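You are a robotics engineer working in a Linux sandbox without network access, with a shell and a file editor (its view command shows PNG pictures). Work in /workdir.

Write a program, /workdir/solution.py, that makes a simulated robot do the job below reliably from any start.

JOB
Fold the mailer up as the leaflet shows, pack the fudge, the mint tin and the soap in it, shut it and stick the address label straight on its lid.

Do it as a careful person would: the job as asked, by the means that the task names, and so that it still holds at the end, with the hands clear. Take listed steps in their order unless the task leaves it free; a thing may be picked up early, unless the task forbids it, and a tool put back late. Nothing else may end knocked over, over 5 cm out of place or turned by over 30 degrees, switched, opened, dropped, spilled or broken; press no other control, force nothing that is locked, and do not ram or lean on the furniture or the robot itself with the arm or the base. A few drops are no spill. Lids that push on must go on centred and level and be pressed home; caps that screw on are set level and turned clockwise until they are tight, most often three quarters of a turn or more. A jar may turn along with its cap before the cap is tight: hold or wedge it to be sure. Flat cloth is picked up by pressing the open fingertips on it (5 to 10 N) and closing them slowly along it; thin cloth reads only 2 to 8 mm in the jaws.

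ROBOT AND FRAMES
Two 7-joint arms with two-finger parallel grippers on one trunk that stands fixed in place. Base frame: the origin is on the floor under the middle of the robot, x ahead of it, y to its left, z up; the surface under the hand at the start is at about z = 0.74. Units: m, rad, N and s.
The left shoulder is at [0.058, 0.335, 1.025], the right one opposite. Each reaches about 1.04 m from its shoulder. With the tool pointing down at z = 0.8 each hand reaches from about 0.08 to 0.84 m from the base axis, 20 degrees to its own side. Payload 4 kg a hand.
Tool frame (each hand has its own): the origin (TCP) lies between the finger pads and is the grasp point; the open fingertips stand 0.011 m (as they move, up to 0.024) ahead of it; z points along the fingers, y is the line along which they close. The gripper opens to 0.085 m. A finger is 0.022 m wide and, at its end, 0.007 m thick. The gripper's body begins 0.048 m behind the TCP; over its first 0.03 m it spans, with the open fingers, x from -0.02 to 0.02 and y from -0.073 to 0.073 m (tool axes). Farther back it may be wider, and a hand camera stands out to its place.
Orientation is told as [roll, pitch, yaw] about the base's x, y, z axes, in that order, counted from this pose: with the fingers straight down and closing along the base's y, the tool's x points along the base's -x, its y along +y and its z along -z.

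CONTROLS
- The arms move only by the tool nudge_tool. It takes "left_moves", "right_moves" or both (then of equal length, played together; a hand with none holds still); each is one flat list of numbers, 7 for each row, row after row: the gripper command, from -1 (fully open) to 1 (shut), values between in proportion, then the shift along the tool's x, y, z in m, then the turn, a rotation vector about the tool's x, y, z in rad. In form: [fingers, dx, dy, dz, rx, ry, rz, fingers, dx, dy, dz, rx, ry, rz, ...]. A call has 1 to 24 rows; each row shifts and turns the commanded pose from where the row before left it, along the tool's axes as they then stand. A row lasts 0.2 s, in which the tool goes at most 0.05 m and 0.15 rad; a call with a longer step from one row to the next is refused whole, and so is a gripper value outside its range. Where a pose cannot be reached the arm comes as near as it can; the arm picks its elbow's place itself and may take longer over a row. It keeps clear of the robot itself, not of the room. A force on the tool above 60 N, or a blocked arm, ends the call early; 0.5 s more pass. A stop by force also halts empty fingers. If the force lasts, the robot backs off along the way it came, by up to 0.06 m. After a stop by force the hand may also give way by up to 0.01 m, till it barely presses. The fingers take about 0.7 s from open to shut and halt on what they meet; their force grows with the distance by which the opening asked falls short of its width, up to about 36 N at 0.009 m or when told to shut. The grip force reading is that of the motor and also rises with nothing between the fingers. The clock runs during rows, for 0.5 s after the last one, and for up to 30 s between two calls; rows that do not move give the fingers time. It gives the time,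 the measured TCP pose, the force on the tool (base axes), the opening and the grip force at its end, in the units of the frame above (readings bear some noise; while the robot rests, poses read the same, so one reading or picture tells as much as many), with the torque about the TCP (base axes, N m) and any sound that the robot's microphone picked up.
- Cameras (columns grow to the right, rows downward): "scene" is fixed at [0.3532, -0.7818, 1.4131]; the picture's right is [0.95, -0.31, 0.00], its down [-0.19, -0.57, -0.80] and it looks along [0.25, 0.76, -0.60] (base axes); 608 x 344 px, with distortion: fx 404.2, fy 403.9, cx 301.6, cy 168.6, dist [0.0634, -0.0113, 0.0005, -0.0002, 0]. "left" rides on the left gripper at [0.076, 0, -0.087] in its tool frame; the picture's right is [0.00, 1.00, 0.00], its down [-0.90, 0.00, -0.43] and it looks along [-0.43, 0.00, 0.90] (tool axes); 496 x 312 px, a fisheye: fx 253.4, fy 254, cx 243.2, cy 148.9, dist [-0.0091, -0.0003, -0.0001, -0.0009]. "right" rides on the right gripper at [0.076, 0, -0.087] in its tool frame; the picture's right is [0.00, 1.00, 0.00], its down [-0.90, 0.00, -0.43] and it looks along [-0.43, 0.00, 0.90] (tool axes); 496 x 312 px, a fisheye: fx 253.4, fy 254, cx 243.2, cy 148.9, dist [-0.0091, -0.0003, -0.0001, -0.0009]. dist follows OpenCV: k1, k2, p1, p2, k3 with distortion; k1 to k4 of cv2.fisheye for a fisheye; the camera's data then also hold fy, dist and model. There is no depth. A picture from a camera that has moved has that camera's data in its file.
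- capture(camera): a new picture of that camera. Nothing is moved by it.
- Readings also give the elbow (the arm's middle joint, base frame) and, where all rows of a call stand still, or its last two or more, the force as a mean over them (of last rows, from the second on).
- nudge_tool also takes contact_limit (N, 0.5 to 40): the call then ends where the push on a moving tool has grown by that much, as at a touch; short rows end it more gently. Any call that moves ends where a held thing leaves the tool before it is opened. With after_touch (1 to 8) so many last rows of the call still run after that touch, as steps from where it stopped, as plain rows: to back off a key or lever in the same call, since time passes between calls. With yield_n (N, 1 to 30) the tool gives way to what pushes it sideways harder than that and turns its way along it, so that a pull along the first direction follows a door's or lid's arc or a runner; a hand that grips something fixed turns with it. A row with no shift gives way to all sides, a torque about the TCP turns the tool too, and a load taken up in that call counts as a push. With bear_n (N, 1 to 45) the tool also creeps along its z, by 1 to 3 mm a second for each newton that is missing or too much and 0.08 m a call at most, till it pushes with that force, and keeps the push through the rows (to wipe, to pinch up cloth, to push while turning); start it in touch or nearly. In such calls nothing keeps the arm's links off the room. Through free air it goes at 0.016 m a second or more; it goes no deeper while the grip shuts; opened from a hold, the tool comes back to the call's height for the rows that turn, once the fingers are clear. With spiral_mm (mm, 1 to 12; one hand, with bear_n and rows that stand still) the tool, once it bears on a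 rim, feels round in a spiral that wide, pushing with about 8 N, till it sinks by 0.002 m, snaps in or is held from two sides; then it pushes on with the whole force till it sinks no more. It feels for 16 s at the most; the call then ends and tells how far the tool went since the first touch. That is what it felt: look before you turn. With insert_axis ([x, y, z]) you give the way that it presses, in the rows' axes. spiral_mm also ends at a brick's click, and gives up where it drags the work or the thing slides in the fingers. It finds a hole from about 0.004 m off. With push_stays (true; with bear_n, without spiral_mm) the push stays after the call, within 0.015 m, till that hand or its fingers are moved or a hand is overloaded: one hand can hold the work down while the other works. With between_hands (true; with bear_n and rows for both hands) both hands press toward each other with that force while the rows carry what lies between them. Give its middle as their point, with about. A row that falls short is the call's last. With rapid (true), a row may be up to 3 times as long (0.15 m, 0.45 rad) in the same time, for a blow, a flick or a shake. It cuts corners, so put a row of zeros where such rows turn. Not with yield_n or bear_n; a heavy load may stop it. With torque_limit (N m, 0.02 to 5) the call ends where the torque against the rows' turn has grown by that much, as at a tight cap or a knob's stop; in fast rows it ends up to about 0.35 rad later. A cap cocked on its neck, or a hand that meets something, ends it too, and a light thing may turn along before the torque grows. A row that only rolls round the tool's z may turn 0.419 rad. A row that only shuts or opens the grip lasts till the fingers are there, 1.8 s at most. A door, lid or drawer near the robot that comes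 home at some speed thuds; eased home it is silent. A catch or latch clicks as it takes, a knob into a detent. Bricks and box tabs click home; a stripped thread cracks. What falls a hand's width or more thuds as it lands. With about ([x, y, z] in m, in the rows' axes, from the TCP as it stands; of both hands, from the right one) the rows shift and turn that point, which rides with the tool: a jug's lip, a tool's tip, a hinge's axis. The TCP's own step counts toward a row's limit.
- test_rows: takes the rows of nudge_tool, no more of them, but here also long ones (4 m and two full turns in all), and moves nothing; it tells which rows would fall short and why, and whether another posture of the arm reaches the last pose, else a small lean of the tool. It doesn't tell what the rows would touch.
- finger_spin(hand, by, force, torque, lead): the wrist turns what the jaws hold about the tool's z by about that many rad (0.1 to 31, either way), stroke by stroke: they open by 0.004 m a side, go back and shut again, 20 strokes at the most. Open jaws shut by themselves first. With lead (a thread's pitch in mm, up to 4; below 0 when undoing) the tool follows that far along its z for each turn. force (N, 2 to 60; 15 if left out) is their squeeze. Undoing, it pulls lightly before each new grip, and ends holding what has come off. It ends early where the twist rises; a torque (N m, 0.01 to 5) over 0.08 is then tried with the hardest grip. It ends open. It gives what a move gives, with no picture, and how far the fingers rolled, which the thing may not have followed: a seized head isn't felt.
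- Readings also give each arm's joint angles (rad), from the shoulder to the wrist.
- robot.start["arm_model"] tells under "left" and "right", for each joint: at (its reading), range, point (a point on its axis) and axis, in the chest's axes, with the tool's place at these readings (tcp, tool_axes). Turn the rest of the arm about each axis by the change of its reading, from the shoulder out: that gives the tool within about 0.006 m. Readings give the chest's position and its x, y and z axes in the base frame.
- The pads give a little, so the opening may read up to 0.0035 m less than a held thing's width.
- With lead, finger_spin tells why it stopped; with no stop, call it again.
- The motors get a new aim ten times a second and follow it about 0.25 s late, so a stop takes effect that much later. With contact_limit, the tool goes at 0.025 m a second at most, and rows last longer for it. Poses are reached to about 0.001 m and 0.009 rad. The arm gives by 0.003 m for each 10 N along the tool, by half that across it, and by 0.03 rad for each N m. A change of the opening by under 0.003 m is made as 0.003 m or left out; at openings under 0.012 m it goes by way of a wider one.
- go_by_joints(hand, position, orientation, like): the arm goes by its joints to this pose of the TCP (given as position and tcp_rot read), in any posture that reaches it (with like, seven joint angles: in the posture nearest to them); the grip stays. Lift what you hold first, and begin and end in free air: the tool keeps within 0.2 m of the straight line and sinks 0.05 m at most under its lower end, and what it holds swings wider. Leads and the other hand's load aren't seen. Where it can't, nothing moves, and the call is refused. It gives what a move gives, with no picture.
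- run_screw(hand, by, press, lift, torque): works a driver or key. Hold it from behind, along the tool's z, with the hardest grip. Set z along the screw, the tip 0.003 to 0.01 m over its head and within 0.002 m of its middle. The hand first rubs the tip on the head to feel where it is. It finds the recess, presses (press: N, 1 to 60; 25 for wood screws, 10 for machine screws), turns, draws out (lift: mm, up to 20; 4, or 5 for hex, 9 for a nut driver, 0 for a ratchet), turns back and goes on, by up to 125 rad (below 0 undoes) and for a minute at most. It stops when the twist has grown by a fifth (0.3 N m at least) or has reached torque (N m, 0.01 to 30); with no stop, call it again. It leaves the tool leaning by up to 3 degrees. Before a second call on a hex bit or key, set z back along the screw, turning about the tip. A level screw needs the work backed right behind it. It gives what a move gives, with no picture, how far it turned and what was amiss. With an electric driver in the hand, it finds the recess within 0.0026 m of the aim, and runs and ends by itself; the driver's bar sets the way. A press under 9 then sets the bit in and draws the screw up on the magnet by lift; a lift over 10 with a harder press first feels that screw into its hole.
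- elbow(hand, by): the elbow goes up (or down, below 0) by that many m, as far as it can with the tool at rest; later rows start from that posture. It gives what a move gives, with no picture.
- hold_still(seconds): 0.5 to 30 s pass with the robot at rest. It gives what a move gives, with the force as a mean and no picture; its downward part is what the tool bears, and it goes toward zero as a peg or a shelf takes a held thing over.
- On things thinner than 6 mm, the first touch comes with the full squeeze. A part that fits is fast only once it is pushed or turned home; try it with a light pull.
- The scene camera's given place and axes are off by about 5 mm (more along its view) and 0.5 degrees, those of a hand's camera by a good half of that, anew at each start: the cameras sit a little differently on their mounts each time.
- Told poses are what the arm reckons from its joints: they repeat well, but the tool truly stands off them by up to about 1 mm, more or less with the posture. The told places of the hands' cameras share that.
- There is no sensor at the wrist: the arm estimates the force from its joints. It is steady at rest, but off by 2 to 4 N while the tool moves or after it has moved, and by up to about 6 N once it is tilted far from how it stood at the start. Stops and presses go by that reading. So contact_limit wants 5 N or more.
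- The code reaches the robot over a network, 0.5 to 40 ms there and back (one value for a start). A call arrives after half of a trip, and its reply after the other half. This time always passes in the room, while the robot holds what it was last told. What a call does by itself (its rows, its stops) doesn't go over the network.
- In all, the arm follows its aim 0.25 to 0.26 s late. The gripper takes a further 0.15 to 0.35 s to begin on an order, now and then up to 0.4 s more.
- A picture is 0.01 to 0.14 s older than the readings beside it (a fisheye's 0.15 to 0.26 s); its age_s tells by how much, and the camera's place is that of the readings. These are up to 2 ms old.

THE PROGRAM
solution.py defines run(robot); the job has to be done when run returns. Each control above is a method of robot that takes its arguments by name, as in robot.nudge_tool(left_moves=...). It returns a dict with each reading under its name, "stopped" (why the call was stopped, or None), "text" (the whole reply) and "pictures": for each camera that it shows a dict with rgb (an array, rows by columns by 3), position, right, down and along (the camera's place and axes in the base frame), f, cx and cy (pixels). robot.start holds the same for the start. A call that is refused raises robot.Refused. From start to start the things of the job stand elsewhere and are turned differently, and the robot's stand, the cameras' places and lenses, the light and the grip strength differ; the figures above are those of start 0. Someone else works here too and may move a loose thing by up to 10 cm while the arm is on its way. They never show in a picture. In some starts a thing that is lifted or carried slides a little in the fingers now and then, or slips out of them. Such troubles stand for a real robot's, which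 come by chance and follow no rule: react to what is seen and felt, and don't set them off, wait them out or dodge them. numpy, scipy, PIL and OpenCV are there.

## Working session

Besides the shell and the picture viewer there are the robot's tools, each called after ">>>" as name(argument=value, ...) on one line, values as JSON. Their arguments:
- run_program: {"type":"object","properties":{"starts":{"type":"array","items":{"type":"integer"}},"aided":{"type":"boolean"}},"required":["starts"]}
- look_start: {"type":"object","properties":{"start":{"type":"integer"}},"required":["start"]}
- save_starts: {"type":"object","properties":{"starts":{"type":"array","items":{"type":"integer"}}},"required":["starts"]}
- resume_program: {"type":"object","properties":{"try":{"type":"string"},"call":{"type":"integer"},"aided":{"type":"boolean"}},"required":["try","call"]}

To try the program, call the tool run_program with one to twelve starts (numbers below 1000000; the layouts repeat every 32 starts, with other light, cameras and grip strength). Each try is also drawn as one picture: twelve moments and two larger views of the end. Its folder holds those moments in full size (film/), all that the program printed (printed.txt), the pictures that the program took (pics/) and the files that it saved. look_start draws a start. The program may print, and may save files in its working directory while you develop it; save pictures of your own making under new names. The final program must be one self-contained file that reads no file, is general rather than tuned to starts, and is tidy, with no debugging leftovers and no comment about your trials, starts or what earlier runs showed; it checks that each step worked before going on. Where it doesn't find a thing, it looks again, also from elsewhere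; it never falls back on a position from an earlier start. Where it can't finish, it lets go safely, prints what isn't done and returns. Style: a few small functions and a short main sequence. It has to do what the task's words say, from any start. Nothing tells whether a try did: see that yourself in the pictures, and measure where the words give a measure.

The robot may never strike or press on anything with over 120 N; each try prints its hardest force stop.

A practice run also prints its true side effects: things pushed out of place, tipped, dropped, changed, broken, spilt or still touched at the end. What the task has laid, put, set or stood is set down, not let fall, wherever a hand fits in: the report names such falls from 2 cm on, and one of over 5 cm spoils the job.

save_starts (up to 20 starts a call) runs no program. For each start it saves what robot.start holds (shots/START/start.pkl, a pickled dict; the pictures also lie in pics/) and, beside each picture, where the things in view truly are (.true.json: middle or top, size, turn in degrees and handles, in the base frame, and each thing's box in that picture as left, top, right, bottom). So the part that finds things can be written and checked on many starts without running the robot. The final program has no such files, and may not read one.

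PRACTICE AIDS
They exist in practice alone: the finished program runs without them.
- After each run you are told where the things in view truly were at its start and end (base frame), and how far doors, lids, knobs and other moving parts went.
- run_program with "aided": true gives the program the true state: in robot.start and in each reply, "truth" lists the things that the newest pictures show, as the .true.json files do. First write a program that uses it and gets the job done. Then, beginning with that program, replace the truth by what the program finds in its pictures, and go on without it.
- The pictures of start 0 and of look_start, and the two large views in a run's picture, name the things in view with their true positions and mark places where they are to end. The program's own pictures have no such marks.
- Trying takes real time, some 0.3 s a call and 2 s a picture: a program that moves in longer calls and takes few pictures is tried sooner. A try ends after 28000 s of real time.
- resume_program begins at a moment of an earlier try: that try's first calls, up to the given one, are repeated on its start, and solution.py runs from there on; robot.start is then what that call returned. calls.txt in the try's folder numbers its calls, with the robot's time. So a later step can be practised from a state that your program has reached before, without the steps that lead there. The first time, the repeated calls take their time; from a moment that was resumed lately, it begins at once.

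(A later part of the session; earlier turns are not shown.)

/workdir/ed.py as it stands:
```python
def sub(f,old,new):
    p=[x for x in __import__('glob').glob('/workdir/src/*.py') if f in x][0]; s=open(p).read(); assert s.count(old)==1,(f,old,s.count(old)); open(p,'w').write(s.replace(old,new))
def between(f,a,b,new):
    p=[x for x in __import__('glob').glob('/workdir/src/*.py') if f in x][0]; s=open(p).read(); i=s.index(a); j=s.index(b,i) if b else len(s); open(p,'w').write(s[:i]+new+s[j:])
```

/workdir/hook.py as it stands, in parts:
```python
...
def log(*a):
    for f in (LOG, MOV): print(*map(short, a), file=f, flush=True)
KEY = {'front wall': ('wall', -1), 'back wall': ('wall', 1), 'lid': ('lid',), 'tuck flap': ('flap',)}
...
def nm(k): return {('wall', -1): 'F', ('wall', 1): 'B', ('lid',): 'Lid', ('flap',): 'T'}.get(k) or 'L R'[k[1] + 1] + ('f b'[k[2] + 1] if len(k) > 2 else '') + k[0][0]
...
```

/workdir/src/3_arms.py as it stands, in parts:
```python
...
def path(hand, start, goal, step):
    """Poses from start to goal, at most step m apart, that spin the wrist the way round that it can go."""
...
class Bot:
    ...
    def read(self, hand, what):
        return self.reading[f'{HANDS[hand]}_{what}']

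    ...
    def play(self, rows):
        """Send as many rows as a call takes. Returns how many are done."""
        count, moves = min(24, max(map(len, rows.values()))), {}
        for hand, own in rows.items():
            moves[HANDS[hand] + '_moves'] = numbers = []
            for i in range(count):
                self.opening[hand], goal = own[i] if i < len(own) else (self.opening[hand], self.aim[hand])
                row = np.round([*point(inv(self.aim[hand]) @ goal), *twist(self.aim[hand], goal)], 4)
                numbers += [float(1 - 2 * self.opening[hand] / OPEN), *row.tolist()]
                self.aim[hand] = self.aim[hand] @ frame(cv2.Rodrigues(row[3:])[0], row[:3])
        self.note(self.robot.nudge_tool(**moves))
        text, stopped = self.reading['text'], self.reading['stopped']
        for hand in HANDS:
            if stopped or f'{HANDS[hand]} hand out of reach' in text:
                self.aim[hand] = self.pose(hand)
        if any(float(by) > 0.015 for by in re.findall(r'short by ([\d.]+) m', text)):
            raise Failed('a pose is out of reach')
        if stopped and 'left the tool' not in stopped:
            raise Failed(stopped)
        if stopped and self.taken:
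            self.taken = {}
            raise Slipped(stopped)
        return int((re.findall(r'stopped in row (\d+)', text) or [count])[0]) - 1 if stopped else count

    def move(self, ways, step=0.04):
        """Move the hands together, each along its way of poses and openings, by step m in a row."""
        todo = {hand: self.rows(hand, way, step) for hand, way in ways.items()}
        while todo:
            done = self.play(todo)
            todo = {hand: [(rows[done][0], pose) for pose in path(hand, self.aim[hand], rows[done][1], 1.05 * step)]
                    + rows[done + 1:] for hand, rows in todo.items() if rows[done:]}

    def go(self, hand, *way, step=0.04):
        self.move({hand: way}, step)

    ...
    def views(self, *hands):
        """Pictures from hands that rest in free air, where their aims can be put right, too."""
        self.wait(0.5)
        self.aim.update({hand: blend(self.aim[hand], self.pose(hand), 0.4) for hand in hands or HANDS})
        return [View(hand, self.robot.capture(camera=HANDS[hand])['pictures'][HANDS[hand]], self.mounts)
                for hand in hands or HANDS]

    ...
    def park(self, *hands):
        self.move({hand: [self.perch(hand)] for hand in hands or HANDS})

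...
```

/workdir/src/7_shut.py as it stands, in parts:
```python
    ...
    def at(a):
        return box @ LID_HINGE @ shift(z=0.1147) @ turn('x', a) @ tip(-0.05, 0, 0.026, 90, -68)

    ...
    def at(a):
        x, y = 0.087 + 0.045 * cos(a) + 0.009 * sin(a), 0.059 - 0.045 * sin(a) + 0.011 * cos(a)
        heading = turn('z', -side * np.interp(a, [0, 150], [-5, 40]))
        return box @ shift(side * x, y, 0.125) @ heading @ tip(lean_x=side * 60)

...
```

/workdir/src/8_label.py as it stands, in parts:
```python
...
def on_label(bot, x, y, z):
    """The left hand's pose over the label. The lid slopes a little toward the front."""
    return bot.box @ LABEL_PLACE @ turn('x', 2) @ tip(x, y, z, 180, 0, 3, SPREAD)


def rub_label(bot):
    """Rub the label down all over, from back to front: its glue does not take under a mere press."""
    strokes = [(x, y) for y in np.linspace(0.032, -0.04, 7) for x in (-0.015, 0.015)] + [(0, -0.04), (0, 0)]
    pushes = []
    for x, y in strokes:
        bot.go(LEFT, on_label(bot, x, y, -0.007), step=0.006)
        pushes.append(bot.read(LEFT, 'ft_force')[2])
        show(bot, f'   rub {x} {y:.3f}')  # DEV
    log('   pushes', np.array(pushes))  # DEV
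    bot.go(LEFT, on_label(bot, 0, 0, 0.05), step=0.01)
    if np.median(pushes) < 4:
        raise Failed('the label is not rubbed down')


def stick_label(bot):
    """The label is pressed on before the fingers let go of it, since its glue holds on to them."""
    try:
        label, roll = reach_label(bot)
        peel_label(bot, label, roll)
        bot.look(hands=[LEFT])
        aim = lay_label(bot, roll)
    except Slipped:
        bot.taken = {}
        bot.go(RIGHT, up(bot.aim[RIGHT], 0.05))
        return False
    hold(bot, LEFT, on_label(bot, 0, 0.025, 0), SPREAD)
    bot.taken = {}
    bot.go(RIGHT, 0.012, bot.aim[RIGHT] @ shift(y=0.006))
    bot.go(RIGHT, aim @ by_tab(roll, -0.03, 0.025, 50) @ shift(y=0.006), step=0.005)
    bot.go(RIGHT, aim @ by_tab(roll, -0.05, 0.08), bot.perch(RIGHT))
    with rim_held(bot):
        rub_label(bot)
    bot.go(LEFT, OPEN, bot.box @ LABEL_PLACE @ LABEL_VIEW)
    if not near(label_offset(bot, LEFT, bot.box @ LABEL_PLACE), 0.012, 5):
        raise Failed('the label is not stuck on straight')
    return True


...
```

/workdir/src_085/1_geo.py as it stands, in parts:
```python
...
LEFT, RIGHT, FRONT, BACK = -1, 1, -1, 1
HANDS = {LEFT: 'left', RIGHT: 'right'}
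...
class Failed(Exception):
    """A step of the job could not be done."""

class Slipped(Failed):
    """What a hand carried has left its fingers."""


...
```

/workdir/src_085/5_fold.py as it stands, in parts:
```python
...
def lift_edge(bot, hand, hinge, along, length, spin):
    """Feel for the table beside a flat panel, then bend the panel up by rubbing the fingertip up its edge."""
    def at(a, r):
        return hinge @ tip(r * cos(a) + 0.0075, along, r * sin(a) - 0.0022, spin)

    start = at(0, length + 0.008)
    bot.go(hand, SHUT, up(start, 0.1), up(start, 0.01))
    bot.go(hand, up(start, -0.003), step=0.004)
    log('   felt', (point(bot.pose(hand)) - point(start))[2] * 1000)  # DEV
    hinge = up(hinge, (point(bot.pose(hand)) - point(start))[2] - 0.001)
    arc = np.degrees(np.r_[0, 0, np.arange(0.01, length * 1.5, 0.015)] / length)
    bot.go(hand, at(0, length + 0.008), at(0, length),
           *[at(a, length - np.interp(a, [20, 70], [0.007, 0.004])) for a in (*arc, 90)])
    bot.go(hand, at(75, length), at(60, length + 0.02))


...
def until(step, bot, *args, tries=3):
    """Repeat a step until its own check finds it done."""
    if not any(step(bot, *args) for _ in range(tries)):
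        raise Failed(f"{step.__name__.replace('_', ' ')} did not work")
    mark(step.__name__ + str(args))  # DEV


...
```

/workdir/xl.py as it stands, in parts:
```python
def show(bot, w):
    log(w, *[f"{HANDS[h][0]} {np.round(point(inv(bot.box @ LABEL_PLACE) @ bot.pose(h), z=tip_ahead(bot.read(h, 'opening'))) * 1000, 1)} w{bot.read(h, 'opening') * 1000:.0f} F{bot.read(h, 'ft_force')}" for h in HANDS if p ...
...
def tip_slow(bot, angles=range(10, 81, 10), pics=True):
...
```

```bash
cd /workdir && sed -n 20,100p runs/106_start313/moves.txt | cut -c1-260
```

```text
538 lay_label:1159<stick_label:1198 t948 r:e-0,1,-1 F0,-1,1 w0 g32 J1.3,0.5,0.8,2.0,-0.1,0.1,0.9
539 lay_label:1160<stick_label:1198 t952 r:e-0,0,1 F2,1,4 w0 g32 J1.6,0.9,0.8,2.2,-0.3,-0.4,0.8
540 lay_label:1161<stick_label:1198 t958 l:e0,-0,-0 F1,-1,0 w85 g0 J0.2,0.7,-0.5,1.2,0.3,1.5,-0.6
541 lay_label:1161<stick_label:1198 t960 l:e0,-0,0 F3,-1,0 w85 g0 J0.2,0.7,-0.3,1.3,0.0,1.1,-1.6
542 label_offset:1131<lay_label:1162 t961
   label off {x:0.5341 y:0.00568 z:-0.0043 yaw:-93.06 agreement:0.8913} [535.5   4.7 811.5] -1.567 [[0.533, 0.005, 0.81], -91.0, 2]
544 hold:712<stick_label:1203 t965 l:e-0,0,-1 F3,-1,1 w30 g0 J0.4,0.9,-0.5,1.1,0.4,1.2,-0.8
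545 hold:713<stick_label:1203 t967 l:e1,-1,11 F-2,0,16 w27 g0 J0.4,0.9,-0.5,1.2,0.4,1.1,-0.8
546 stick_label:1205<<genexpr>:908 t968 r:e-0,-0,0 F0,0,0 w12 g0 J1.5,0.8,0.8,2.2,-0.2,-0.4,0.8
547 stick_label:1206<<genexpr>:908 t970 r:e-1,0,-0 F2,0,1 w12 g0 J1.7,0.8,0.8,2.3,-0.3,-0.4,0.8
548 stick_label:1207<<genexpr>:908 t976 r:e0,1,-1 F-1,1,1 w12 g0 J-0.8,0.9,-1.6,1.5,0.6,1.3,2.5
549 rim_held:1041<__enter__:141 t982 r:e0,-0,-1 F0,1,1 w60 g0 J0.0,0.5,-0.5,1.4,0.4,1.4,-0.5
550 rim_held:1041<__enter__:141 t987 r:e-0,0,-1 F1,-2,2 w60 g0 J-0.1,0.7,-0.4,1.7,-0.4,0.6,-1.5
551 rim_held:1042<__enter__:141 t988 r:e1,2,12 F-4,-3,23 w62 g7 J-0.1,0.8,-0.4,1.7,-0.4,0.6,-1.4
552 rub_label:1183<stick_label:1209 t990 l:e-1,-6,7 F2,-3,2 w30 g0 J0.3,0.9,-0.5,1.2,0.4,1.1,-0.8
   >> 552 rub_label:1183 stopped in row 3 (left hand): the held thing left the tool; the commanded pose is now the measured one
553 rub_label:1183<stick_label:1209 t991 l:e-1,-4,6 F-0,-6,10 w30 g2 J0.3,0.9,-0.5,1.2,0.4,1.1,-0.8
   rub -0.015 0.032 l [-10.5  32.    0.2] w30 F[-0.4, -6.0, 10.1] r [78.8 -5.6 -0.6] w60 F[-0.7, -1.3, 4.1] [([0.535, 0.006, 0.81], -91.0, 2, [0.808, 0.812])] [([0.536, 0.024, 0.808], 91.5)]
554 rub_label:1183<stick_label:1209 t992 l:e3,5,6 F4,5,13 w31 g3 J0.4,1.0,-0.4,1.1,0.4,1.2,-0.8
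   rub 0.015 0.032 l [10.2 35.3  0.1] w31 F[3.5, 5.3, 12.8] r [80.1 -5.1 -0.7] w60 F[-0.2, -3.5, 4.0] [([0.536, 0.002, 0.81], -92.0, 2, [0.809, 0.812])] [([0.537, 0.022, 0.809], 91.5)]
555 rub_label:1183<stick_label:1209 t994 l:e2,-5,6 F4,-5,10 w30 g2 J0.3,0.9,-0.5,1.2,0.4,1.1,-0.8
   rub -0.015 0.020 l [-10.1  22.2  -0.5] w30 F[3.9, -5.3, 10.0] r [78.9 -5.8 -0.4] w60 F[0.5, -1.6, 5.0] [([0.534, 0.004, 0.81], -92.0, 2, [0.808, 0.812])] [([0.536, 0.023, 0.808], 91.2)]
556 rub_label:1183<stick_label:1209 t996 l:e3,2,6 F2,2,13 w31 g2 J0.4,0.9,-0.4,1.1,0.4,1.1,-0.8
   rub 0.015 0.020 l [12.9 23.  -0.6] w31 F[2.3, 1.5, 12.8] r [79.  -5.8 -0.4] w60 F[0.6, -1.6, 4.8] [([0.534, 0.001, 0.81], -92.0, 2, [0.808, 0.812])] [([0.536, 0.023, 0.808], 91.3)]
557 rub_label:1183<stick_label:1209 t997 l:e13,-28,7 F3,-2,2 w30 g0 J0.4,0.9,-0.4,1.2,0.4,1.1,-0.8
   >> 557 rub_label:1183 stopped in row 1 (left hand): the held thing left the tool; the commanded pose is now the measured one
558 rub_label:1183<stick_label:1209 t999 l:e3,-4,6 F4,-6,10 w31 g1 J0.3,0.9,-0.4,1.3,0.4,1.1,-0.8
   rub -0.015 0.008 l [-10.8  11.2  -0.4] w31 F[3.8, -5.8, 10.4] r [79.  -5.9 -0.4] w60 F[1.1, -1.1, 1.9] [([0.526, 0.017, 0.81], -91.0, 2, [0.808, 0.812])] [([0.528, 0.04, 0.808], 91.2)]
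559 rub_label:1183<stick_label:1209 t1001 l:e3,5,7 F1,7,12 w27 g3 J0.4,0.9,-0.4,1.2,0.4,1.1,-0.8
   rub 0.015 0.008 l [10.1 11.5 -0.5] w27 F[1.4, 7.2, 11.7] r [79.2 -5.8 -0.1] w60 F[0.8, -1.8, 2.3] [([0.526, 0.001, 0.81], -92.0, 2, [0.808, 0.812])] [([0.529, 0.023, 0.808], 91.2)]
560 rub_label:1183<stick_label:1209 t1002 l:e8,-16,7 F0,-4,3 w30 g0 J0.4,0.9,-0.4,1.3,0.4,1.1,-0.8
   >> 560 rub_label:1183 stopped in row 4 (left hand): the held thing left the tool; the commanded pose is now the measured one
561 rub_label:1183<stick_label:1209 t1004 l:e1,-1,6 F3,-3,9 w30 g1 J0.3,0.9,-0.4,1.3,0.4,1.0,-0.8
   rub -0.015 -0.004 l [-13.5  -2.1  -0.7] w30 F[3.0, -2.7, 9.3] r [79.  -5.9 -0.3] w60 F[-0.1, -0.3, 2.2] [([0.52, 0.011, 0.81], -91.0, 2, [0.808, 0.812])] [([0.522, 0.033, 0.808], 91.2)]
562 rub_label:1183<stick_label:1209 t1006 l:e3,5,6 F1,5,12 w31 g4 J0.4,0.9,-0.4,1.2,0.4,1.1,-0.8
   rub 0.015 -0.004 l [ 9.5 -1.3 -0.8] w31 F[1.4, 5.0, 12.0] r [80.2 -5.5  0.5] w60 F[0.0, -3.2, 4.2] [([0.52, -0.002, 0.81], -92.0, 2, [0.808, 0.812])] [([0.523, 0.021, 0.808], 91.2)]
563 rub_label:1183<stick_label:1209 t1008 l:e1,-4,6 F4,-7,9 w30 g1 J0.4,0.8,-0.4,1.4,0.4,1.0,-0.8
   rub -0.015 -0.016 l [-10.8 -14.   -1.3] w30 F[3.7, -7.2, 9.0] r [79.  -6.   0.1] w60 F[-0.2, -0.3, 4.9] [([0.518, 0.0, 0.81], -91.0, 2, [0.808, 0.812])] [([0.52, 0.023, 0.808], 91.2)]
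564 rub_label:1183<stick_label:1209 t1009 l:e2,5,6 F-1,5,12 w31 g3 J0.4,0.9,-0.4,1.3,0.4,1.1,-0.9
   rub 0.015 -0.016 l [  9.7 -13.6  -1.2] w31 F[-1.4, 5.4, 12.4] r [79.2 -6.   0.3] w60 F[0.1, -1.9, 4.5] [([0.518, -0.003, 0.81], -91.0, 2, [0.808, 0.812])] [([0.52, 0.022, 0.808], 91.3)]
565 rub_label:1183<stick_label:1209 t1011 l:e2,-3,6 F5,-6,11 w30 g2 J0.4,0.8,-0.4,1.4,0.3,1.0,-0.8
   rub -0.015 -0.028 l [-11.1 -25.6  -1.6] w30 F[4.7, -5.7, 11.2] r [79.2 -6.1 -0.6] w60 F[0.1, 0.5, 4.2] [([0.511, 0.01, 0.81], -91.0, 2, [0.808, 0.812])] [([0.514, 0.036, 0.808], 91.2)]
566 rub_label:1183<stick_label:1209 t1013 l:e2,3,7 F3,4,14 w27 g2 J0.4,0.9,-0.4,1.3,0.4,1.0,-0.9
   rub 0.015 -0.028 l [ 11.6 -25.2  -1.4] w27 F[3.2, 3.8, 14.2] r [80.3 -5.6  0.4] w60 F[0.7, -1.7, 6.5] [([0.511, -0.005, 0.81], -92.0, 2, [0.808, 0.812])] [([0.514, 0.021, 0.808], 91.3)]
567 rub_label:1183<stick_label:1209 t1015 l:e2,-2,7 F4,-5,12 w26 g1 J0.4,0.8,-0.4,1.5,0.4,1.0,-0.9
   rub -0.015 -0.040 l [-13.2 -37.6  -1.9] w26 F[3.5, -5.1, 12.2] r [78.8 -5.8 -0.6] w60 F[0.1, 1.0, 2.7] [([0.505, 0.006, 0.81], -92.0, 2, [0.808, 0.812])] [([0.508, 0.031, 0.808], 91.2)]
568 rub_label:1183<stick_label:1209 t1017 l:e2,4,7 F2,4,14 w31 g3 J0.4,0.8,-0.4,1.4,0.4,1.0,-0.9
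   rub 0.015 -0.040 l [ 11.2 -37.7  -1.7] w31 F[1.5, 4.2, 14.0] r [80.4 -5.4  0.3] w60 F[-0.1, -2.5, 3.4] [([0.506, -0.005, 0.81], -92.0, 2, [0.808, 0.812])] [([0.508, 0.021, 0.808], 91.3)]
569 rub_label:1183<stick_label:1209 t1018 l:e0,-4,7 F2,-6,10 w27 g2 J0.4,0.8,-0.4,1.4,0.4,1.0,-0.9
   rub 0 -0.040 l [  4.4 -39.3  -1.7] w27 F[1.7, -5.9, 10.0] r [78.8 -6.  -0.5] w60 F[0.6, 0.9, 2.0] [([0.504, 0.0, 0.81], -91.0, 2, [0.808, 0.812])] [([0.507, 0.025, 0.808], 91.3)]
570 rub_label:1183<stick_label:1209 t1020 l:e-3,-1,6 F-6,-3,10 w26 g0 J0.4,0.9,-0.4,1.3,0.3,1.1,-0.8
   rub 0 0.000 l [ 1.5 -2.4 -1.6] w26 F[-5.6, -2.7, 10.5] r [78.9 -6.  -0.2] w60 F[0.6, 0.7, 2.2] [([0.541, 0.002, 0.81], -91.0, 2, [0.808, 0.812])] [([0.543, 0.027, 0.808], 91.5)]
   pushes [10.1 12.8 10.  12.8 10.4 11.7  9.3 12.   9.  12.4 11.2 14.2 12.2 14.  10.  10.5]
571 rub_label:1187<stick_label:1209 t1021 l:e1,1,-31 F3,0,1 w30 g0 J0.4,0.9,-0.4,1.3,0.3,1.1,-0.8
   >> 571 rub_label:1187 stopped in row 3 (left hand): the held thing left the tool; the commanded pose is now the measured one
572 rub_label:1187<stick_label:1209 t1023 l:e-0,-0,0 F0,-2,1 w30 g0 J0.4,0.8,-0.4,1.2,0.3,1.2,-0.8
573 rim_held:1044<__exit__:148 t1024 r:e-0,-1,0 F-0,-0,1 w60 g0 J0.0,0.4,-0.2,1.7,-0.1,1.1,-1.7
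574 stick_label:1210<<genexpr>:908 t1028 l:e0,-0,1 F2,-3,-1 w85 g0 J0.2,0.6,-0.2,1.3,-0.0,1.1,-1.6
575 label_offset:1131<stick_label:1211 t1029
   label off {x:0.5422 y:0.002465 z:-0.0043 yaw:-93.02 agreement:0.9891} [535.5   4.7 811.5] -1.523 [[0.541, 0.002, 0.81], -91.0, 2]
== stick_label() call 576 t1029
== label_mailer call 576 t1029
577 tip_slow:1275<tip_test:1285 t1030 l:e-0,0,0 F2,-1,-0 w85 g0 J0.3,0.6,-0.2,1.3,-0.0,1.2,-1.6
578 park:464<tip_slow:1275 t1035 l:e-0,-0,1 F1,-2,1 w85 g0 J-0.6,0.4,-1.1,1.8,0.5,0.8,1.4 r:e0,0,0 F1,0,2 w60 g0 J-0.4,0.3,-0.9,1.8,0.6,0.9,0.8
579 park:464<tip_slow:1275 t1038 l:e-1,0,-0 F1,-1,-0 w85 g0 J-0.9,0.9,-1.5,1.5,0.5,1.3,2.6 r:e0,-0,-0 F-0,-1,1 w60 g0 J-0.8,0.9,-1.6,1.5,0.5,1.3,2.5
580 tip_slow:1276<tip_test:1285 t1042 l:e-0,-1,0 F0,1,2 w50 g0 J-1.0,1.7,-1.2,2.0,0.4,0.2,2.3 r:e-0,-0,0 F1,0,2 w50 g0 J-0.9,1.7,-1.1,2.1,0.5,-0.1,2.2
581 tip_slow:1277<tip_test:1285 t1044 l:e4,9,0 F2,11,3 w51 g3 J-1.0,1.7,-1.2,2.0,0.4,0.2,2.3 r:e2,-8,-0 F-0,-15,3 w52 g5 J-0.8,1.6,-1.1,2.1,0.5,-0.1,2.1
582 tip_slow:1279<tip_test:1285 t1045 l:e4,9,-0 F3,14,0 w51 g3 J-0.9,1.5,-1.2,1.8,0.2,0.4,2.1 r:e2,-8,1 F0,-14,0 w51 g4 J-0.8,1.5,-1.2,1.9,0.3,0.2,1.9
20 [('address label', [0.571, -0.001, 0.826], 17, [0.811, 0.84]), ('mailer lid', [0.573, 0.024, 0.823], None, None)]
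583 tip_slow:1279<tip_test:1285 t1046 l:e4,9,0 F1,13,1 w51 g2 J-0.8,1.4,-1.1,1.6,0.1,0.6,1.9 r:e2,-8,2 F-2,-13,4 w52 g4 J-0.7,1.4,-1.1,1.7,0.1,0.4,1.8
35 [('address label', [0.594, -0.001, 0.832], 31, [0.806, 0.857]), ('mailer lid', [0.595, 0.024, 0.829], None, None)]
584 tip_slow:1279<tip_test:1285 t1047 l:e3,9,2 F-1,14,3 w51 g4 J-0.7,1.4,-1.1,1.4,-0.0,0.9,1.7 r:e1,-8,4 F-1,-13,7 w52 g3 J-0.6,1.4,-1.1,1.5,0.0,0.7,1.6
50 [('address label', [0.616, -0.002, 0.832], 45, [0.796, 0.867]), ('mailer lid', [0.617, 0.024, 0.829], None, None)]
585 tip_slow:1279<tip_test:1285 t1048 l:e3,10,4 F2,15,7 w52 g4 J-0.5,1.4,-1.0,1.1,-0.1,1.2,1.5 r:e2,-8,5 F-1,-13,8 w51 g3 J-0.5,1.4,-1.0,1.2,-0.1,1.0,1.4
65 [('address label', [0.638, -0.002, 0.827], 59, [0.784, 0.87]), ('mailer lid', [0.638, 0.023, 0.824], None, None)]
586 tip_slow:1279<tip_test:1285 t1050 l:e3,10,5 F-1,2,-0 w50 g0 J-0.4,1.5,-0.9,0.8,-0.1,1.5,1.3 r:e3,-8,6 F1,-2,2 w50 g0 J-0.4,1.5,-1.0,0.9,-0.1,1.3,1.2
   >> 586 tip_slow:1279 stopped in row 3 (right hand): the held thing left the tool; the commanded pose is now the measured one
587 tip_slow:1279<tip_test:1285 t1051 l:e3,9,5 F1,14,8 w51 g5 J-0.4,1.5,-0.9,0.8,-0.1,1.4,1.3 r:e3,-8,5 F0,-15,9 w51 g4 J-0.4,1.5,-1.0,1.0,-0.1,1.3,1.2
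80 [('address label', [0.66, -0.003, 0.816], 75, [0.768, 0.865]), ('mailer lid', [0.659, 0.023, 0.814], None, None)]
588 tip_slow:1282<tip_test:1285 t1055 l:e3,9,-0 F2,14,1 w51 g4 J-1.0,1.7,-1.2,2.0,0.4,0.2,2.3 r:e3,-8,0 F1,-16,4 w51 g4 J-0.8,1.6,-1.1,2.1,0.5,-0.1,2.2
589 tip_slow:1283<tip_test:1285 t1056 l:e-1,-49,-82 F2,-2,1 w50 g0 J-1.1,1.7,-1.2,1.9,0.4,0.3,2.3 r:e1,50,-82 F2,-1,0 w50 g0 J-1.0,1.6,-1.2,2.1,0.5,0.0,2.2
```

```bash
cd /workdir && grep -h "left the tool" runs/084_start*/log.txt | awk '{print $3, $8, $9}' | sort | uniq -c; cat ed.py; grep -n "lift_edge" runs/086*/moves.txt runs/087*/moves.txt runs/088*/moves.txt 2>/dev/null | tail -12 | cut -c1-250; ls runs | tail -30
```

```text
     12 fold_ears:785 (left hand):
     10 fold_ears:785 (right hand):
      1 pack:944 (left hand):
      1 pick:598 (left hand):
     22 press_label:1143 (left hand):
     12 shut_lid:1041 (right hand):
      2 stick_label:1165 (left hand):
def sub(f,old,new):
    p=[x for x in __import__('glob').glob('/workdir/src/*.py') if f in x][0]; s=open(p).read(); assert s.count(old)==1,(f,old,s.count(old)); open(p,'w').write(s.replace(old,new))
def between(f,a,b,new):
    p=[x for x in __import__('glob').glob('/workdir/src/*.py') if f in x][0]; s=open(p).read(); i=s.index(a); j=s.index(b,i) if b else len(s); open(p,'w').write(s[:i]+new+s[j:])
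085_start403
085_start404
085_start405
085_start406
085_start407
085_start408
085_start409
085_start410
085_start411
086_start407
087_start407
088_start409
089_start409
090_start409
091_start409
092_start409
093_start409
094_start313
095_start313
096_start313
097_start313
098_start313
099_start313
100_start313
101_start313
102_start313
103_start313
104_start313
105_start313
106_start313
```

```bash
cd /workdir && python3 - <<'E'
from ed import *
sub('1_','''class Slipped(Failed):''','''class Blocked(Failed):
    """A move was stopped by the force on a hand."""


class Slipped(Failed):''')
sub('3_','''            raise Failed(stopped)''','''            raise Blocked(stopped)''')
sub('3_','''        while todo:
            done = self.play(todo)
            todo = {hand: [(rows[done][0], pose) for pose in path(hand, self.aim[hand], rows[done][1], 1.05 * step)]
                    + rows[done + 1:] for hand, rows in todo.items() if rows[done:]}
''','''        ends = {hand: todo.get(hand, [(self.opening[hand], self.aim[hand])])[-1:] for hand in HANDS}
        while todo:
            done = self.play(todo)
            todo = {hand: rows[done:] for hand, rows in todo.items() if rows[done:]}
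            if self.reading['stopped']:  # that slackens a hand that only holds, too
                todo = {**ends, **todo}
            for hand, rows in todo.items():
                opening, goal = rows[0]
                todo[hand] = [(opening, pose) for pose in path(hand, self.aim[hand], goal, 1.05 * step)] + rows[1:]
''')
sub('5_','''    bot.go(hand, at(0, length + 0.008), at(0, length),
           *[at(a, length - np.interp(a, [20, 70], [0.007, 0.004])) for a in (*arc, 90)])
    bot.go(hand, at(75, length), at(60, length + 0.02))
''','''    with contextlib.suppress(Blocked):  # the fingertip may catch on the edge; the caller looks at what came of it
        bot.go(hand, at(0, length + 0.008), at(0, length),
               *[at(a, length - np.interp(a, [20, 70], [0.007, 0.004])) for a in (*arc, 90)])
        bot.go(hand, at(75, length))
    bot.go(hand, at(60, length + 0.02))
''')
between('8_','def rub_label','def stick_label','''def rub_label(bot):
    """Rub the label down from back to front, first straight and then all over: a mere press does not stick it."""
    def on(x, y, z=-0.006):
        return on_label(bot, x, y, z)

    zigzag = [on(x, y) for y in np.linspace(0.032, -0.04, 7) for x in (-0.015, 0.015)]
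    for strokes in ([], zigzag):
        bot.go(LEFT, on(0, 0.025), *strokes, on(0, -0.04), on(0, 0), step=0.006)
        push = bot.read(LEFT, 'ft_force')[2]
        show(bot, '   rubbed')  # DEV
        bot.go(LEFT, on(0, 0, 0.02), on(0, 0.025, 0.02), step=0.01)
        if push < 3:
            raise Failed('the label is not rubbed down')


''')
E
grep -n -B3 -A6 "force" runs/086_start407/log.txt | cut -c1-260 | head -40; tail -12 runs/087_start407/log.txt | cut -c1-250
```

```text
tail: cannot open 'runs/087_start407/log.txt' for reading: No such file or directory
```

```bash
cd /workdir && ls runs/086_start407 runs/087_start407; cat runs/086_start407/printed.txt | cut -c1-300 | head -40; cat runs/087_start407/printed.txt | cut -c1-300| head -30; cat runs/085_start407/printed.txt | cut -c1-400; tail -8 runs/085_start407/calls.txt | cut -c1-250
```

```text
runs/086_start407:
calls.txt
film
film.png
pics
printed.txt
solution.py

runs/087_start407:
calls.txt
film
film.png
printed.txt
solution.py
{'right_position': [0.5398, -0.0986, 0.8267], 'right_tcp_rot': [-0.009, 0.002, 0.071], 'right_ft_force': [1.4, 1.8, -0.9], 'right_ft_torque': [-0.6, 0.28, 0.24], 'right_opening': 0.0, 'right_grip_force': 21.0, 'right_joint angles': [-0.019, 0.96, -0.913, 1.466, 0.81, 1.124, 2.164], 'right_elbow': [0
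[('left inner wall', 88.6), ('left outer wall', 90.0), ('left wall top', 91.9), ('left front ear', 89.6), ('left back ear', 89.6), ('right inner wall', 62.7), ('right wall top', 11.4), ('left lid wing', 0.1), ('right outer wall', 0.8), ('front wall', 91.1)]
[0.524, 0.095, 0.742] -86.0 [537.2 -80.5 740.6] 4.068000345428844
35 [3.1, -7.7, -2.1] [-1.5, 3.4, 6.4] [ 1.  -3.9  0.2] [0.524, 0.098, 0.742] [12.3, 12.4, None]
48 [1.1, -4.8, 1.1] [-1.1, 4.3, 7.5] [ 1.1 -3.5  0.7] [0.524, 0.098, 0.741] [22.4, 17.3, None]
61 [0.8, -8.2, 4.6] [-0.9, 4.6, 7.4] [ 1.3 -3.8  2.2] [0.525, 0.099, 0.741] [35.4, 16.9, None]
75 [2.4, -5.5, 6.8] [-0.8, 4.5, 7.5] [ 1.  -3.4  4.3] [0.525, 0.099, 0.741] [53.2, 12.6, -0.0]
90 [1.5, -1.6, 5.5] [-0.5, 4.2, 7.7] [ 1.3 -0.   3.7] [0.525, 0.099, 0.741] [73.3, 11.8, -0.0]
Stopped: stopped in row 11 (right hand): the force on the tool passed its limit at 60 N (the readings are from after the stop); the commanded pose is now the measured one. Not done: fold tray, pack goods, shut mailer, label mailer
363 618.4 s nudge_tool
364 619.7 s nudge_tool
365 620.9 s nudge_tool
366 622.0 s nudge_tool
367 624.7 s nudge_tool
368 626.0 s nudge_tool
369 627.9 s nudge_tool
370 631.0 s nudge_tool
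```

```bash
cd /workdir && cat > x1.py <<'E'
def STEPS():
    def lid(bot): until(shut_lid, bot, tries=1)
    def tip_test(bot): tip_slow(bot, [20, 35, 50, 65], False)
    return [lid, label_mailer, tip_test]
E
./mk2 resume=084_start313:496 xl.py x1.py
```

```text
1369 lines
```

>>> resume_program(try="084_start313", call=496, aided=true)

```text
start 313: the program ran to its end; ended at 1069 s after 90 calls; force stops 0; side effects: none; picture: runs/107_start313/film.png
truly, at the start (base frame, m): mailer middle [0.53, 0.167, 0.741], turned -140.0 degrees; fudge middle [0.514, 0.49, 0.748], turned -5.0 degrees; mailer inside top [0.532, 0.164, 0.743], turned -140.0 degrees; mint tin middle [0.672, 0.433, 0.748], turned -62.0 degrees; soap middle [0.423, 0.365, 0.748], turned -6.0 degrees; address label middle [0.577, -0.295, 0.816], turned -80.0 degrees; mailer right inner wall middle [0.37, 0.033, 0.741], turned to 0.0 degrees (shut 90.0, open 0.0); mailer right wall top middle [0.399, 0.057, 0.741], turned to -0.0 degrees (shut 90.0, open 0.0); mailer right outer wall middle [0.428, 0.081, 0.741], turned to -0.0 degrees (shut 90.0, open 0.0); mailer right back ear middle [0.496, 0.018, 0.741], turned to 0.0 degrees (shut 90.0, open 0.0); mailer right front ear middle [0.377, 0.159, 0.741], turned to -0.0 degrees (shut 90.0, open 0.0); mailer right lid wing middle [0.563, -0.048, 0.741], turned to 0.0 degrees (shut 90.0, open 0.0); mailer back wall middle [0.59, 0.095, 0.741], turned to -0.0 degrees (shut 90.0, open 0.0); mailer left front ear middle [0.563, 0.315, 0.741], turned to -0.0 degrees (shut 90.0, open 0.0); mailer front wall middle [0.469, 0.238, 0.741], turned to 0.0 degrees (shut 90.0, open 0.0); mailer lid middle [0.649, 0.025,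 0.741], turned to -0.0 degrees (shut 90.0, open 0.0)
truly, at the end (base frame, m): address label middle [0.534, 0.006, 0.81], turned -91.0 degrees
truly, parts that move: mailer right inner wall turns from 90 (shut) to 0 (open) degrees: 0 at the start, 0 to 154.6 on the way, 88.9 at the end; mailer right wall top turns from 90 (shut) to 0 (open) degrees: -0 at the start, -0 to 94 on the way, 90.5 at the end; mailer right outer wall turns from 90 (shut) to 0 (open) degrees: -0 at the start, -0 to 90.5 on the way, 89.6 at the end; mailer right back ear turns from 90 (shut) to 0 (open) degrees: 0 at the start, -5.5 to 151.4 on the way, 89.5 at the end; mailer right front ear turns from 90 (shut) to 0 (open) degrees: -0 at the start, -6.2 to 157.8 on the way, 89.5 at the end; mailer right lid wing turns from 90 (shut) to 0 (open) degrees: 0 at the start, 0 to 156.6 on the way, 91.9 at the end; mailer back wall turns from 90 (shut) to 0 (open) degrees: -0 at the start, -0 to 143.7 on the way, 90.8 at the end; mailer left front ear turns from 90 (shut) to 0 (open) degrees: -0 at the start, -18.3 to 157.1 on the way, 89.5 at the end
```

```bash
cd /workdir && ./ll 260; grep -v ">>" runs/107_start313/moves.txt | sed -e 's/ J[-0-9.,]*//g' | sed -n '1,22p;44,75p' | cut -c1-200
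```

```text
  look 518 t923 (533,25,-91.0) q1.00 err -1.6,0.8,-0.0 Lid=91
== shut_lid() call 518 t923
== lid call 518 t923
   label {x:0.5772 y:-0.2952 yaw:-79.68 agreement:0.985} {name:address label centre:[0.577, -0.295, 0.816] size:[0.076, 0.1, 0.0] yaw:-80 tilt:0 foot_top_z:[0.815, 0.816]}
   label off {x:0.5775 y:-0.2943 z:-2.776e-17 yaw:-79.57 agreement:0.8043} [ 577.2 -295.2  815.8] 0.1109 [[0.577, -0.295, 0.816], -80.0, 0]
   label off {x:0.6151 y:-0.3327 z:-2.776e-17 yaw:-78.01 agreement:0.1319} [ 577.2 -295.2  815.8] 1.673 [[0.589, -0.293, 0.894], -80.0, 68]
  look 539 t954 (534,25,-91.4) q1.00 err -1.0,0.6,-0.4
   label off {x:0.5335 y:0.006092 z:-0.0043 yaw:-92.72 agreement:0.8913} [535.5   4.5 811.5] -1.309 [[0.533, 0.006, 0.81], -91.0, 2]
   rubbed l [ 1.8 -1.5 -0.9] w30 F[-3.7, -2.0, 10.3] r [79.3 -5.9 -1. ] w62 F[-3.5, -1.9, 23.6] [([0.534, 0.005, 0.81], -91.0, 2, [0.808, 0.812])] [([0.535, 0.024, 0.808], 91.5)]
   rubbed l [ 2.2 -2.3 -0.9] w30 F[-4.3, -2.5, 8.5] r [79.2 -5.7 -1. ] w62 F[-3.3, -1.8, 23.5] [([0.533, 0.005, 0.81], -91.0, 2, [0.808, 0.812])] [([0.535, 0.024, 0.808], 91.5)]
   label off {x:0.5346 y:0.005402 z:-0.0043 yaw:-92.75 agreement:0.9891} [535.5   4.5 811.5] -1.332 [[0.533, 0.005, 0.81], -91.0, 2]
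== stick_label() call 565 t1032
== label_mailer call 565 t1032
20 [('mailer', [0.543, 0.025, 0.762], 19, [0.741, 0.783]), ('address label', [0.564, 0.005, 0.827], 17, [0.812, 0.842])]
35 [('mailer', [0.55, 0.025, 0.775], 34, [0.74, 0.809]), ('address label', [0.588, 0.005, 0.832], 32, [0.805, 0.859])]
50 [('mailer', [0.56, 0.024, 0.786], 49, [0.74, 0.832]), ('address label', [0.611, 0.004, 0.831], 47, [0.794, 0.868])]
65 [('mailer', [0.573, 0.024, 0.794], 65, [0.74, 0.848]), ('address label', [0.634, 0.003, 0.825], 63, [0.78, 0.869])]
let go l [-220.    -2.3   68.3] w50 F[1.3, -0.5, 1.1] r [179.9  -1.9  68.1] w50 F[1.8, -0.1, 1.0] [([0.534, 0.006, 0.81], -91.0, 2, [0.808, 0.812])] []
== tip_test call 580 t1058
== end call 586 t1069
real 365.9
497 shut_lid:1075<<genexpr>:919 t868 l:e-0,-0,-1 F1,-2,1 w45 g0 | (0.534, 0.024, -91.0, 0) T=61 Lid=-1 Lw=88 Rw=92 Lt=86 B=89 Rt=91 Lbe=90 Li=94 Lo=90
498 rim_held:1052<__enter__:141 t874 r:e-1,-1,0 F0,-0,1 w60 g0
499 rim_held:1052<__enter__:141 t879 r:e-1,0,-0 F1,0,1 w60 g0 Ro=90 Ri=89 Rfe=90 Rbe=90 F=90
500 rim_held:1053<__enter__:141 t880 r:e-0,1,11 F-2,-0,24 w62 g7
501 shut_lid:1077<<genexpr>:919 t882 l:e-0,-0,1 F-1,-2,2 w45 g1 T=127 Lid=8
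502 shut_lid:1078<<genexpr>:919 t886 l:e1,0,1 F1,-2,3 w46 g5 Lid=66
503 shut_lid:1080<<genexpr>:919 t888 l:e-2,0,0 F-3,-2,3 w52 g3 T=119 Lid=68
504 shut_lid:1080<<genexpr>:919 t891 l:e1,-0,3 F-0,-0,4 w46 g7 T=128 Lid=70
505 shut_lid:1080<<genexpr>:919 t894 l:e0,-0,2 F2,-3,2 w60 g3 T=104
506 shut_lid:1080<<genexpr>:919 t895 l:e1,-0,2 F2,-1,2 w64 g1 Lid=71
507 shut_lid:1080<<genexpr>:919 t896 l:e1,0,2 F2,-2,5 w68 g1 Lid=72 T=103
508 shut_lid:1080<<genexpr>:919 t898 l:e2,0,2 F1,-2,4 w72 g2 Lid=74
509 shut_lid:1081<<genexpr>:919 t900 l:e4,0,6 F5,0,10 w74 g5 Lid=91 T=88
510 shut_lid:1082<<genexpr>:919 t908
511 shut_lid:1083<<genexpr>:919 t910 l:e1,-0,-1 F2,-2,2 w72 g0 | (0.535, 0.024, -91.0, 0) B=91
512 rim_held:1055<__exit__:148 t911 r:e26,99,-83 F-1,0,2 w60 g0
513 rim_held:1055<__exit__:148 t914 l:e-0,0,1 F2,-3,0 w72 g0 r:e0,-0,1 F-0,0,1 w60 g0 Lw=89 Lfe=90
514 look:478<shut_lid:1085 t919 l:e-1,0,0 F-0,-1,0 w72 g0 r:e0,0,-0 F0,1,0 w60 g0
515 look:478<shut_lid:1085 t922 r:e0,-1,0 F-1,1,1 w60 g0
516 look:479<shut_lid:1085 t923
  look 518 t923 (533,25,-91.0) q1.00 err -1.6,0.8,-0.0 Lid=91
== shut_lid() call 518 t923
541 lay_label:1171<stick_label:1210 t961 r:e0,-0,0 F2,2,4 w0 g32
542 lay_label:1172<stick_label:1210 t966 l:e0,-1,0 F1,-2,1 w85 g0 | (0.534, 0.024, -91.0, 0)
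543 lay_label:1172<stick_label:1210 t969 l:e0,0,0 F3,-3,0 w85 g0
544 label_offset:1142<lay_label:1173 t970
   label off {x:0.5335 y:0.006092 z:-0.0043 yaw:-92.72 agreement:0.8913} [535.5   4.5 811.5] -1.309 [[0.533, 0.006, 0.81], -91.0, 2]
546 hold:721<stick_label:1215 t974 l:e-0,0,1 F2,-0,1 w30 g0
547 hold:722<stick_label:1215 t975 l:e0,-0,11 F-2,3,19 w31 g4
548 stick_label:1217<<genexpr>:919 t976 r:e-0,-0,-0 F1,-0,0 w12 g0
549 stick_label:1218<<genexpr>:919 t978 r:e-0,0,-0 F2,-1,1 w12 g0
550 stick_label:1219<<genexpr>:919 t984 r:e-1,0,0 F0,-1,1 w12 g0
551 rim_held:1052<__enter__:141 t990 r:e-1,1,-0 F-1,0,1 w60 g0 | (0.535, 0.024, -91.0, 0)
552 rim_held:1052<__enter__:141 t995 r:e-0,-0,-0 F-0,1,1 w60 g0
553 rim_held:1053<__enter__:141 t996 r:e1,1,12 F-3,-1,22 w61 g6
554 rub_label:1196<stick_label:1221 t1001 l:e-2,-2,5 F-4,-2,10 w30 g1
   rubbed l [ 1.8 -1.5 -0.9] w30 F[-3.7, -2.0, 10.3] r [79.3 -5.9 -1. ] w62 F[-3.5, -1.9, 23.6] [([0.534, 0.005, 0.81], -91.0, 2, [0.808, 0.812])] [([0.535, 0.024, 0.808], 91.5)]
555 rub_label:1199<stick_label:1221 t1003 l:e-0,0,0 F1,-3,2 w30 g0
556 rub_label:1196<stick_label:1221 t1008 l:e2,3,5 F1,2,8 w31 g2
557 rub_label:1196<stick_label:1221 t1013 l:e2,-2,5 F4,-4,7 w30 g0
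558 rub_label:1196<stick_label:1221 t1018 l:e2,-3,5 F1,-3,6 w30 g1
559 rub_label:1196<stick_label:1221 t1022 l:e-3,-2,5 F-4,-2,8 w30 g1
   rubbed l [ 2.2 -2.3 -0.9] w30 F[-4.3, -2.5, 8.5] r [79.2 -5.7 -1. ] w62 F[-3.3, -1.8, 23.5] [([0.533, 0.005, 0.81], -91.0, 2, [0.808, 0.812])] [([0.535, 0.024, 0.808], 91.5)]
560 rub_label:1199<stick_label:1221 t1024 l:e-0,1,0 F1,-2,1 w30 g0
561 rim_held:1055<__exit__:148 t1025 r:e27,95,-74 F2,0,1 w60 g0
562 rim_held:1055<__exit__:148 t1027 l:e-0,0,0 F1,-2,-1 w30 g0 r:e-1,1,-1 F0,1,-0 w60 g0
563 stick_label:1222<<genexpr>:919 t1031 l:e1,0,0 F2,-2,1 w85 g0
564 label_offset:1142<stick_label:1223 t1032
   label off {x:0.5346 y:0.005402 z:-0.0043 yaw:-92.75 agreement:0.9891} [535.5   4.5 811.5] -1.332 [[0.533, 0.005, 0.81], -91.0, 2]
== stick_label() call 565 t1032
== label_mailer call 565 t1032
566 tip_slow:1287<tip_test:1298 t1032 l:e-0,0,0 F1,0,-1 w85 g0
567 park:473<tip_slow:1287 t1038 l:e-0,0,-0 F2,-2,-1 w85 g0 r:e-1,1,-0 F-0,-1,1 w60 g0
568 park:473<tip_slow:1287 t1041 l:e-0,1,-0 F2,0,1 w85 g0 r:e-1,1,-1 F-0,-0,0 w60 g0
```

```bash
cd /workdir && cat > x1.py <<'E'
def STEPS():
    def tip_test(bot):
        show(bot, 'TILT before'); log('TILT creases', *[f"{nm(KEY[n[7:]])}={t['now']:.0f}" for n, t in TR.items() if 'now' in t])
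        tip_slow(bot, [20, 35, 50, 65], False); bot.park(); bot.views(); show(bot, 'TILT after')
    return [lay_out, fold_tray, pack_goods, shut_mailer, label_mailer, tip_test]
E
rm -rf src_107; cp -r src src_107; ./mk2 xl.py x1.py
```

```text
1370 lines
```

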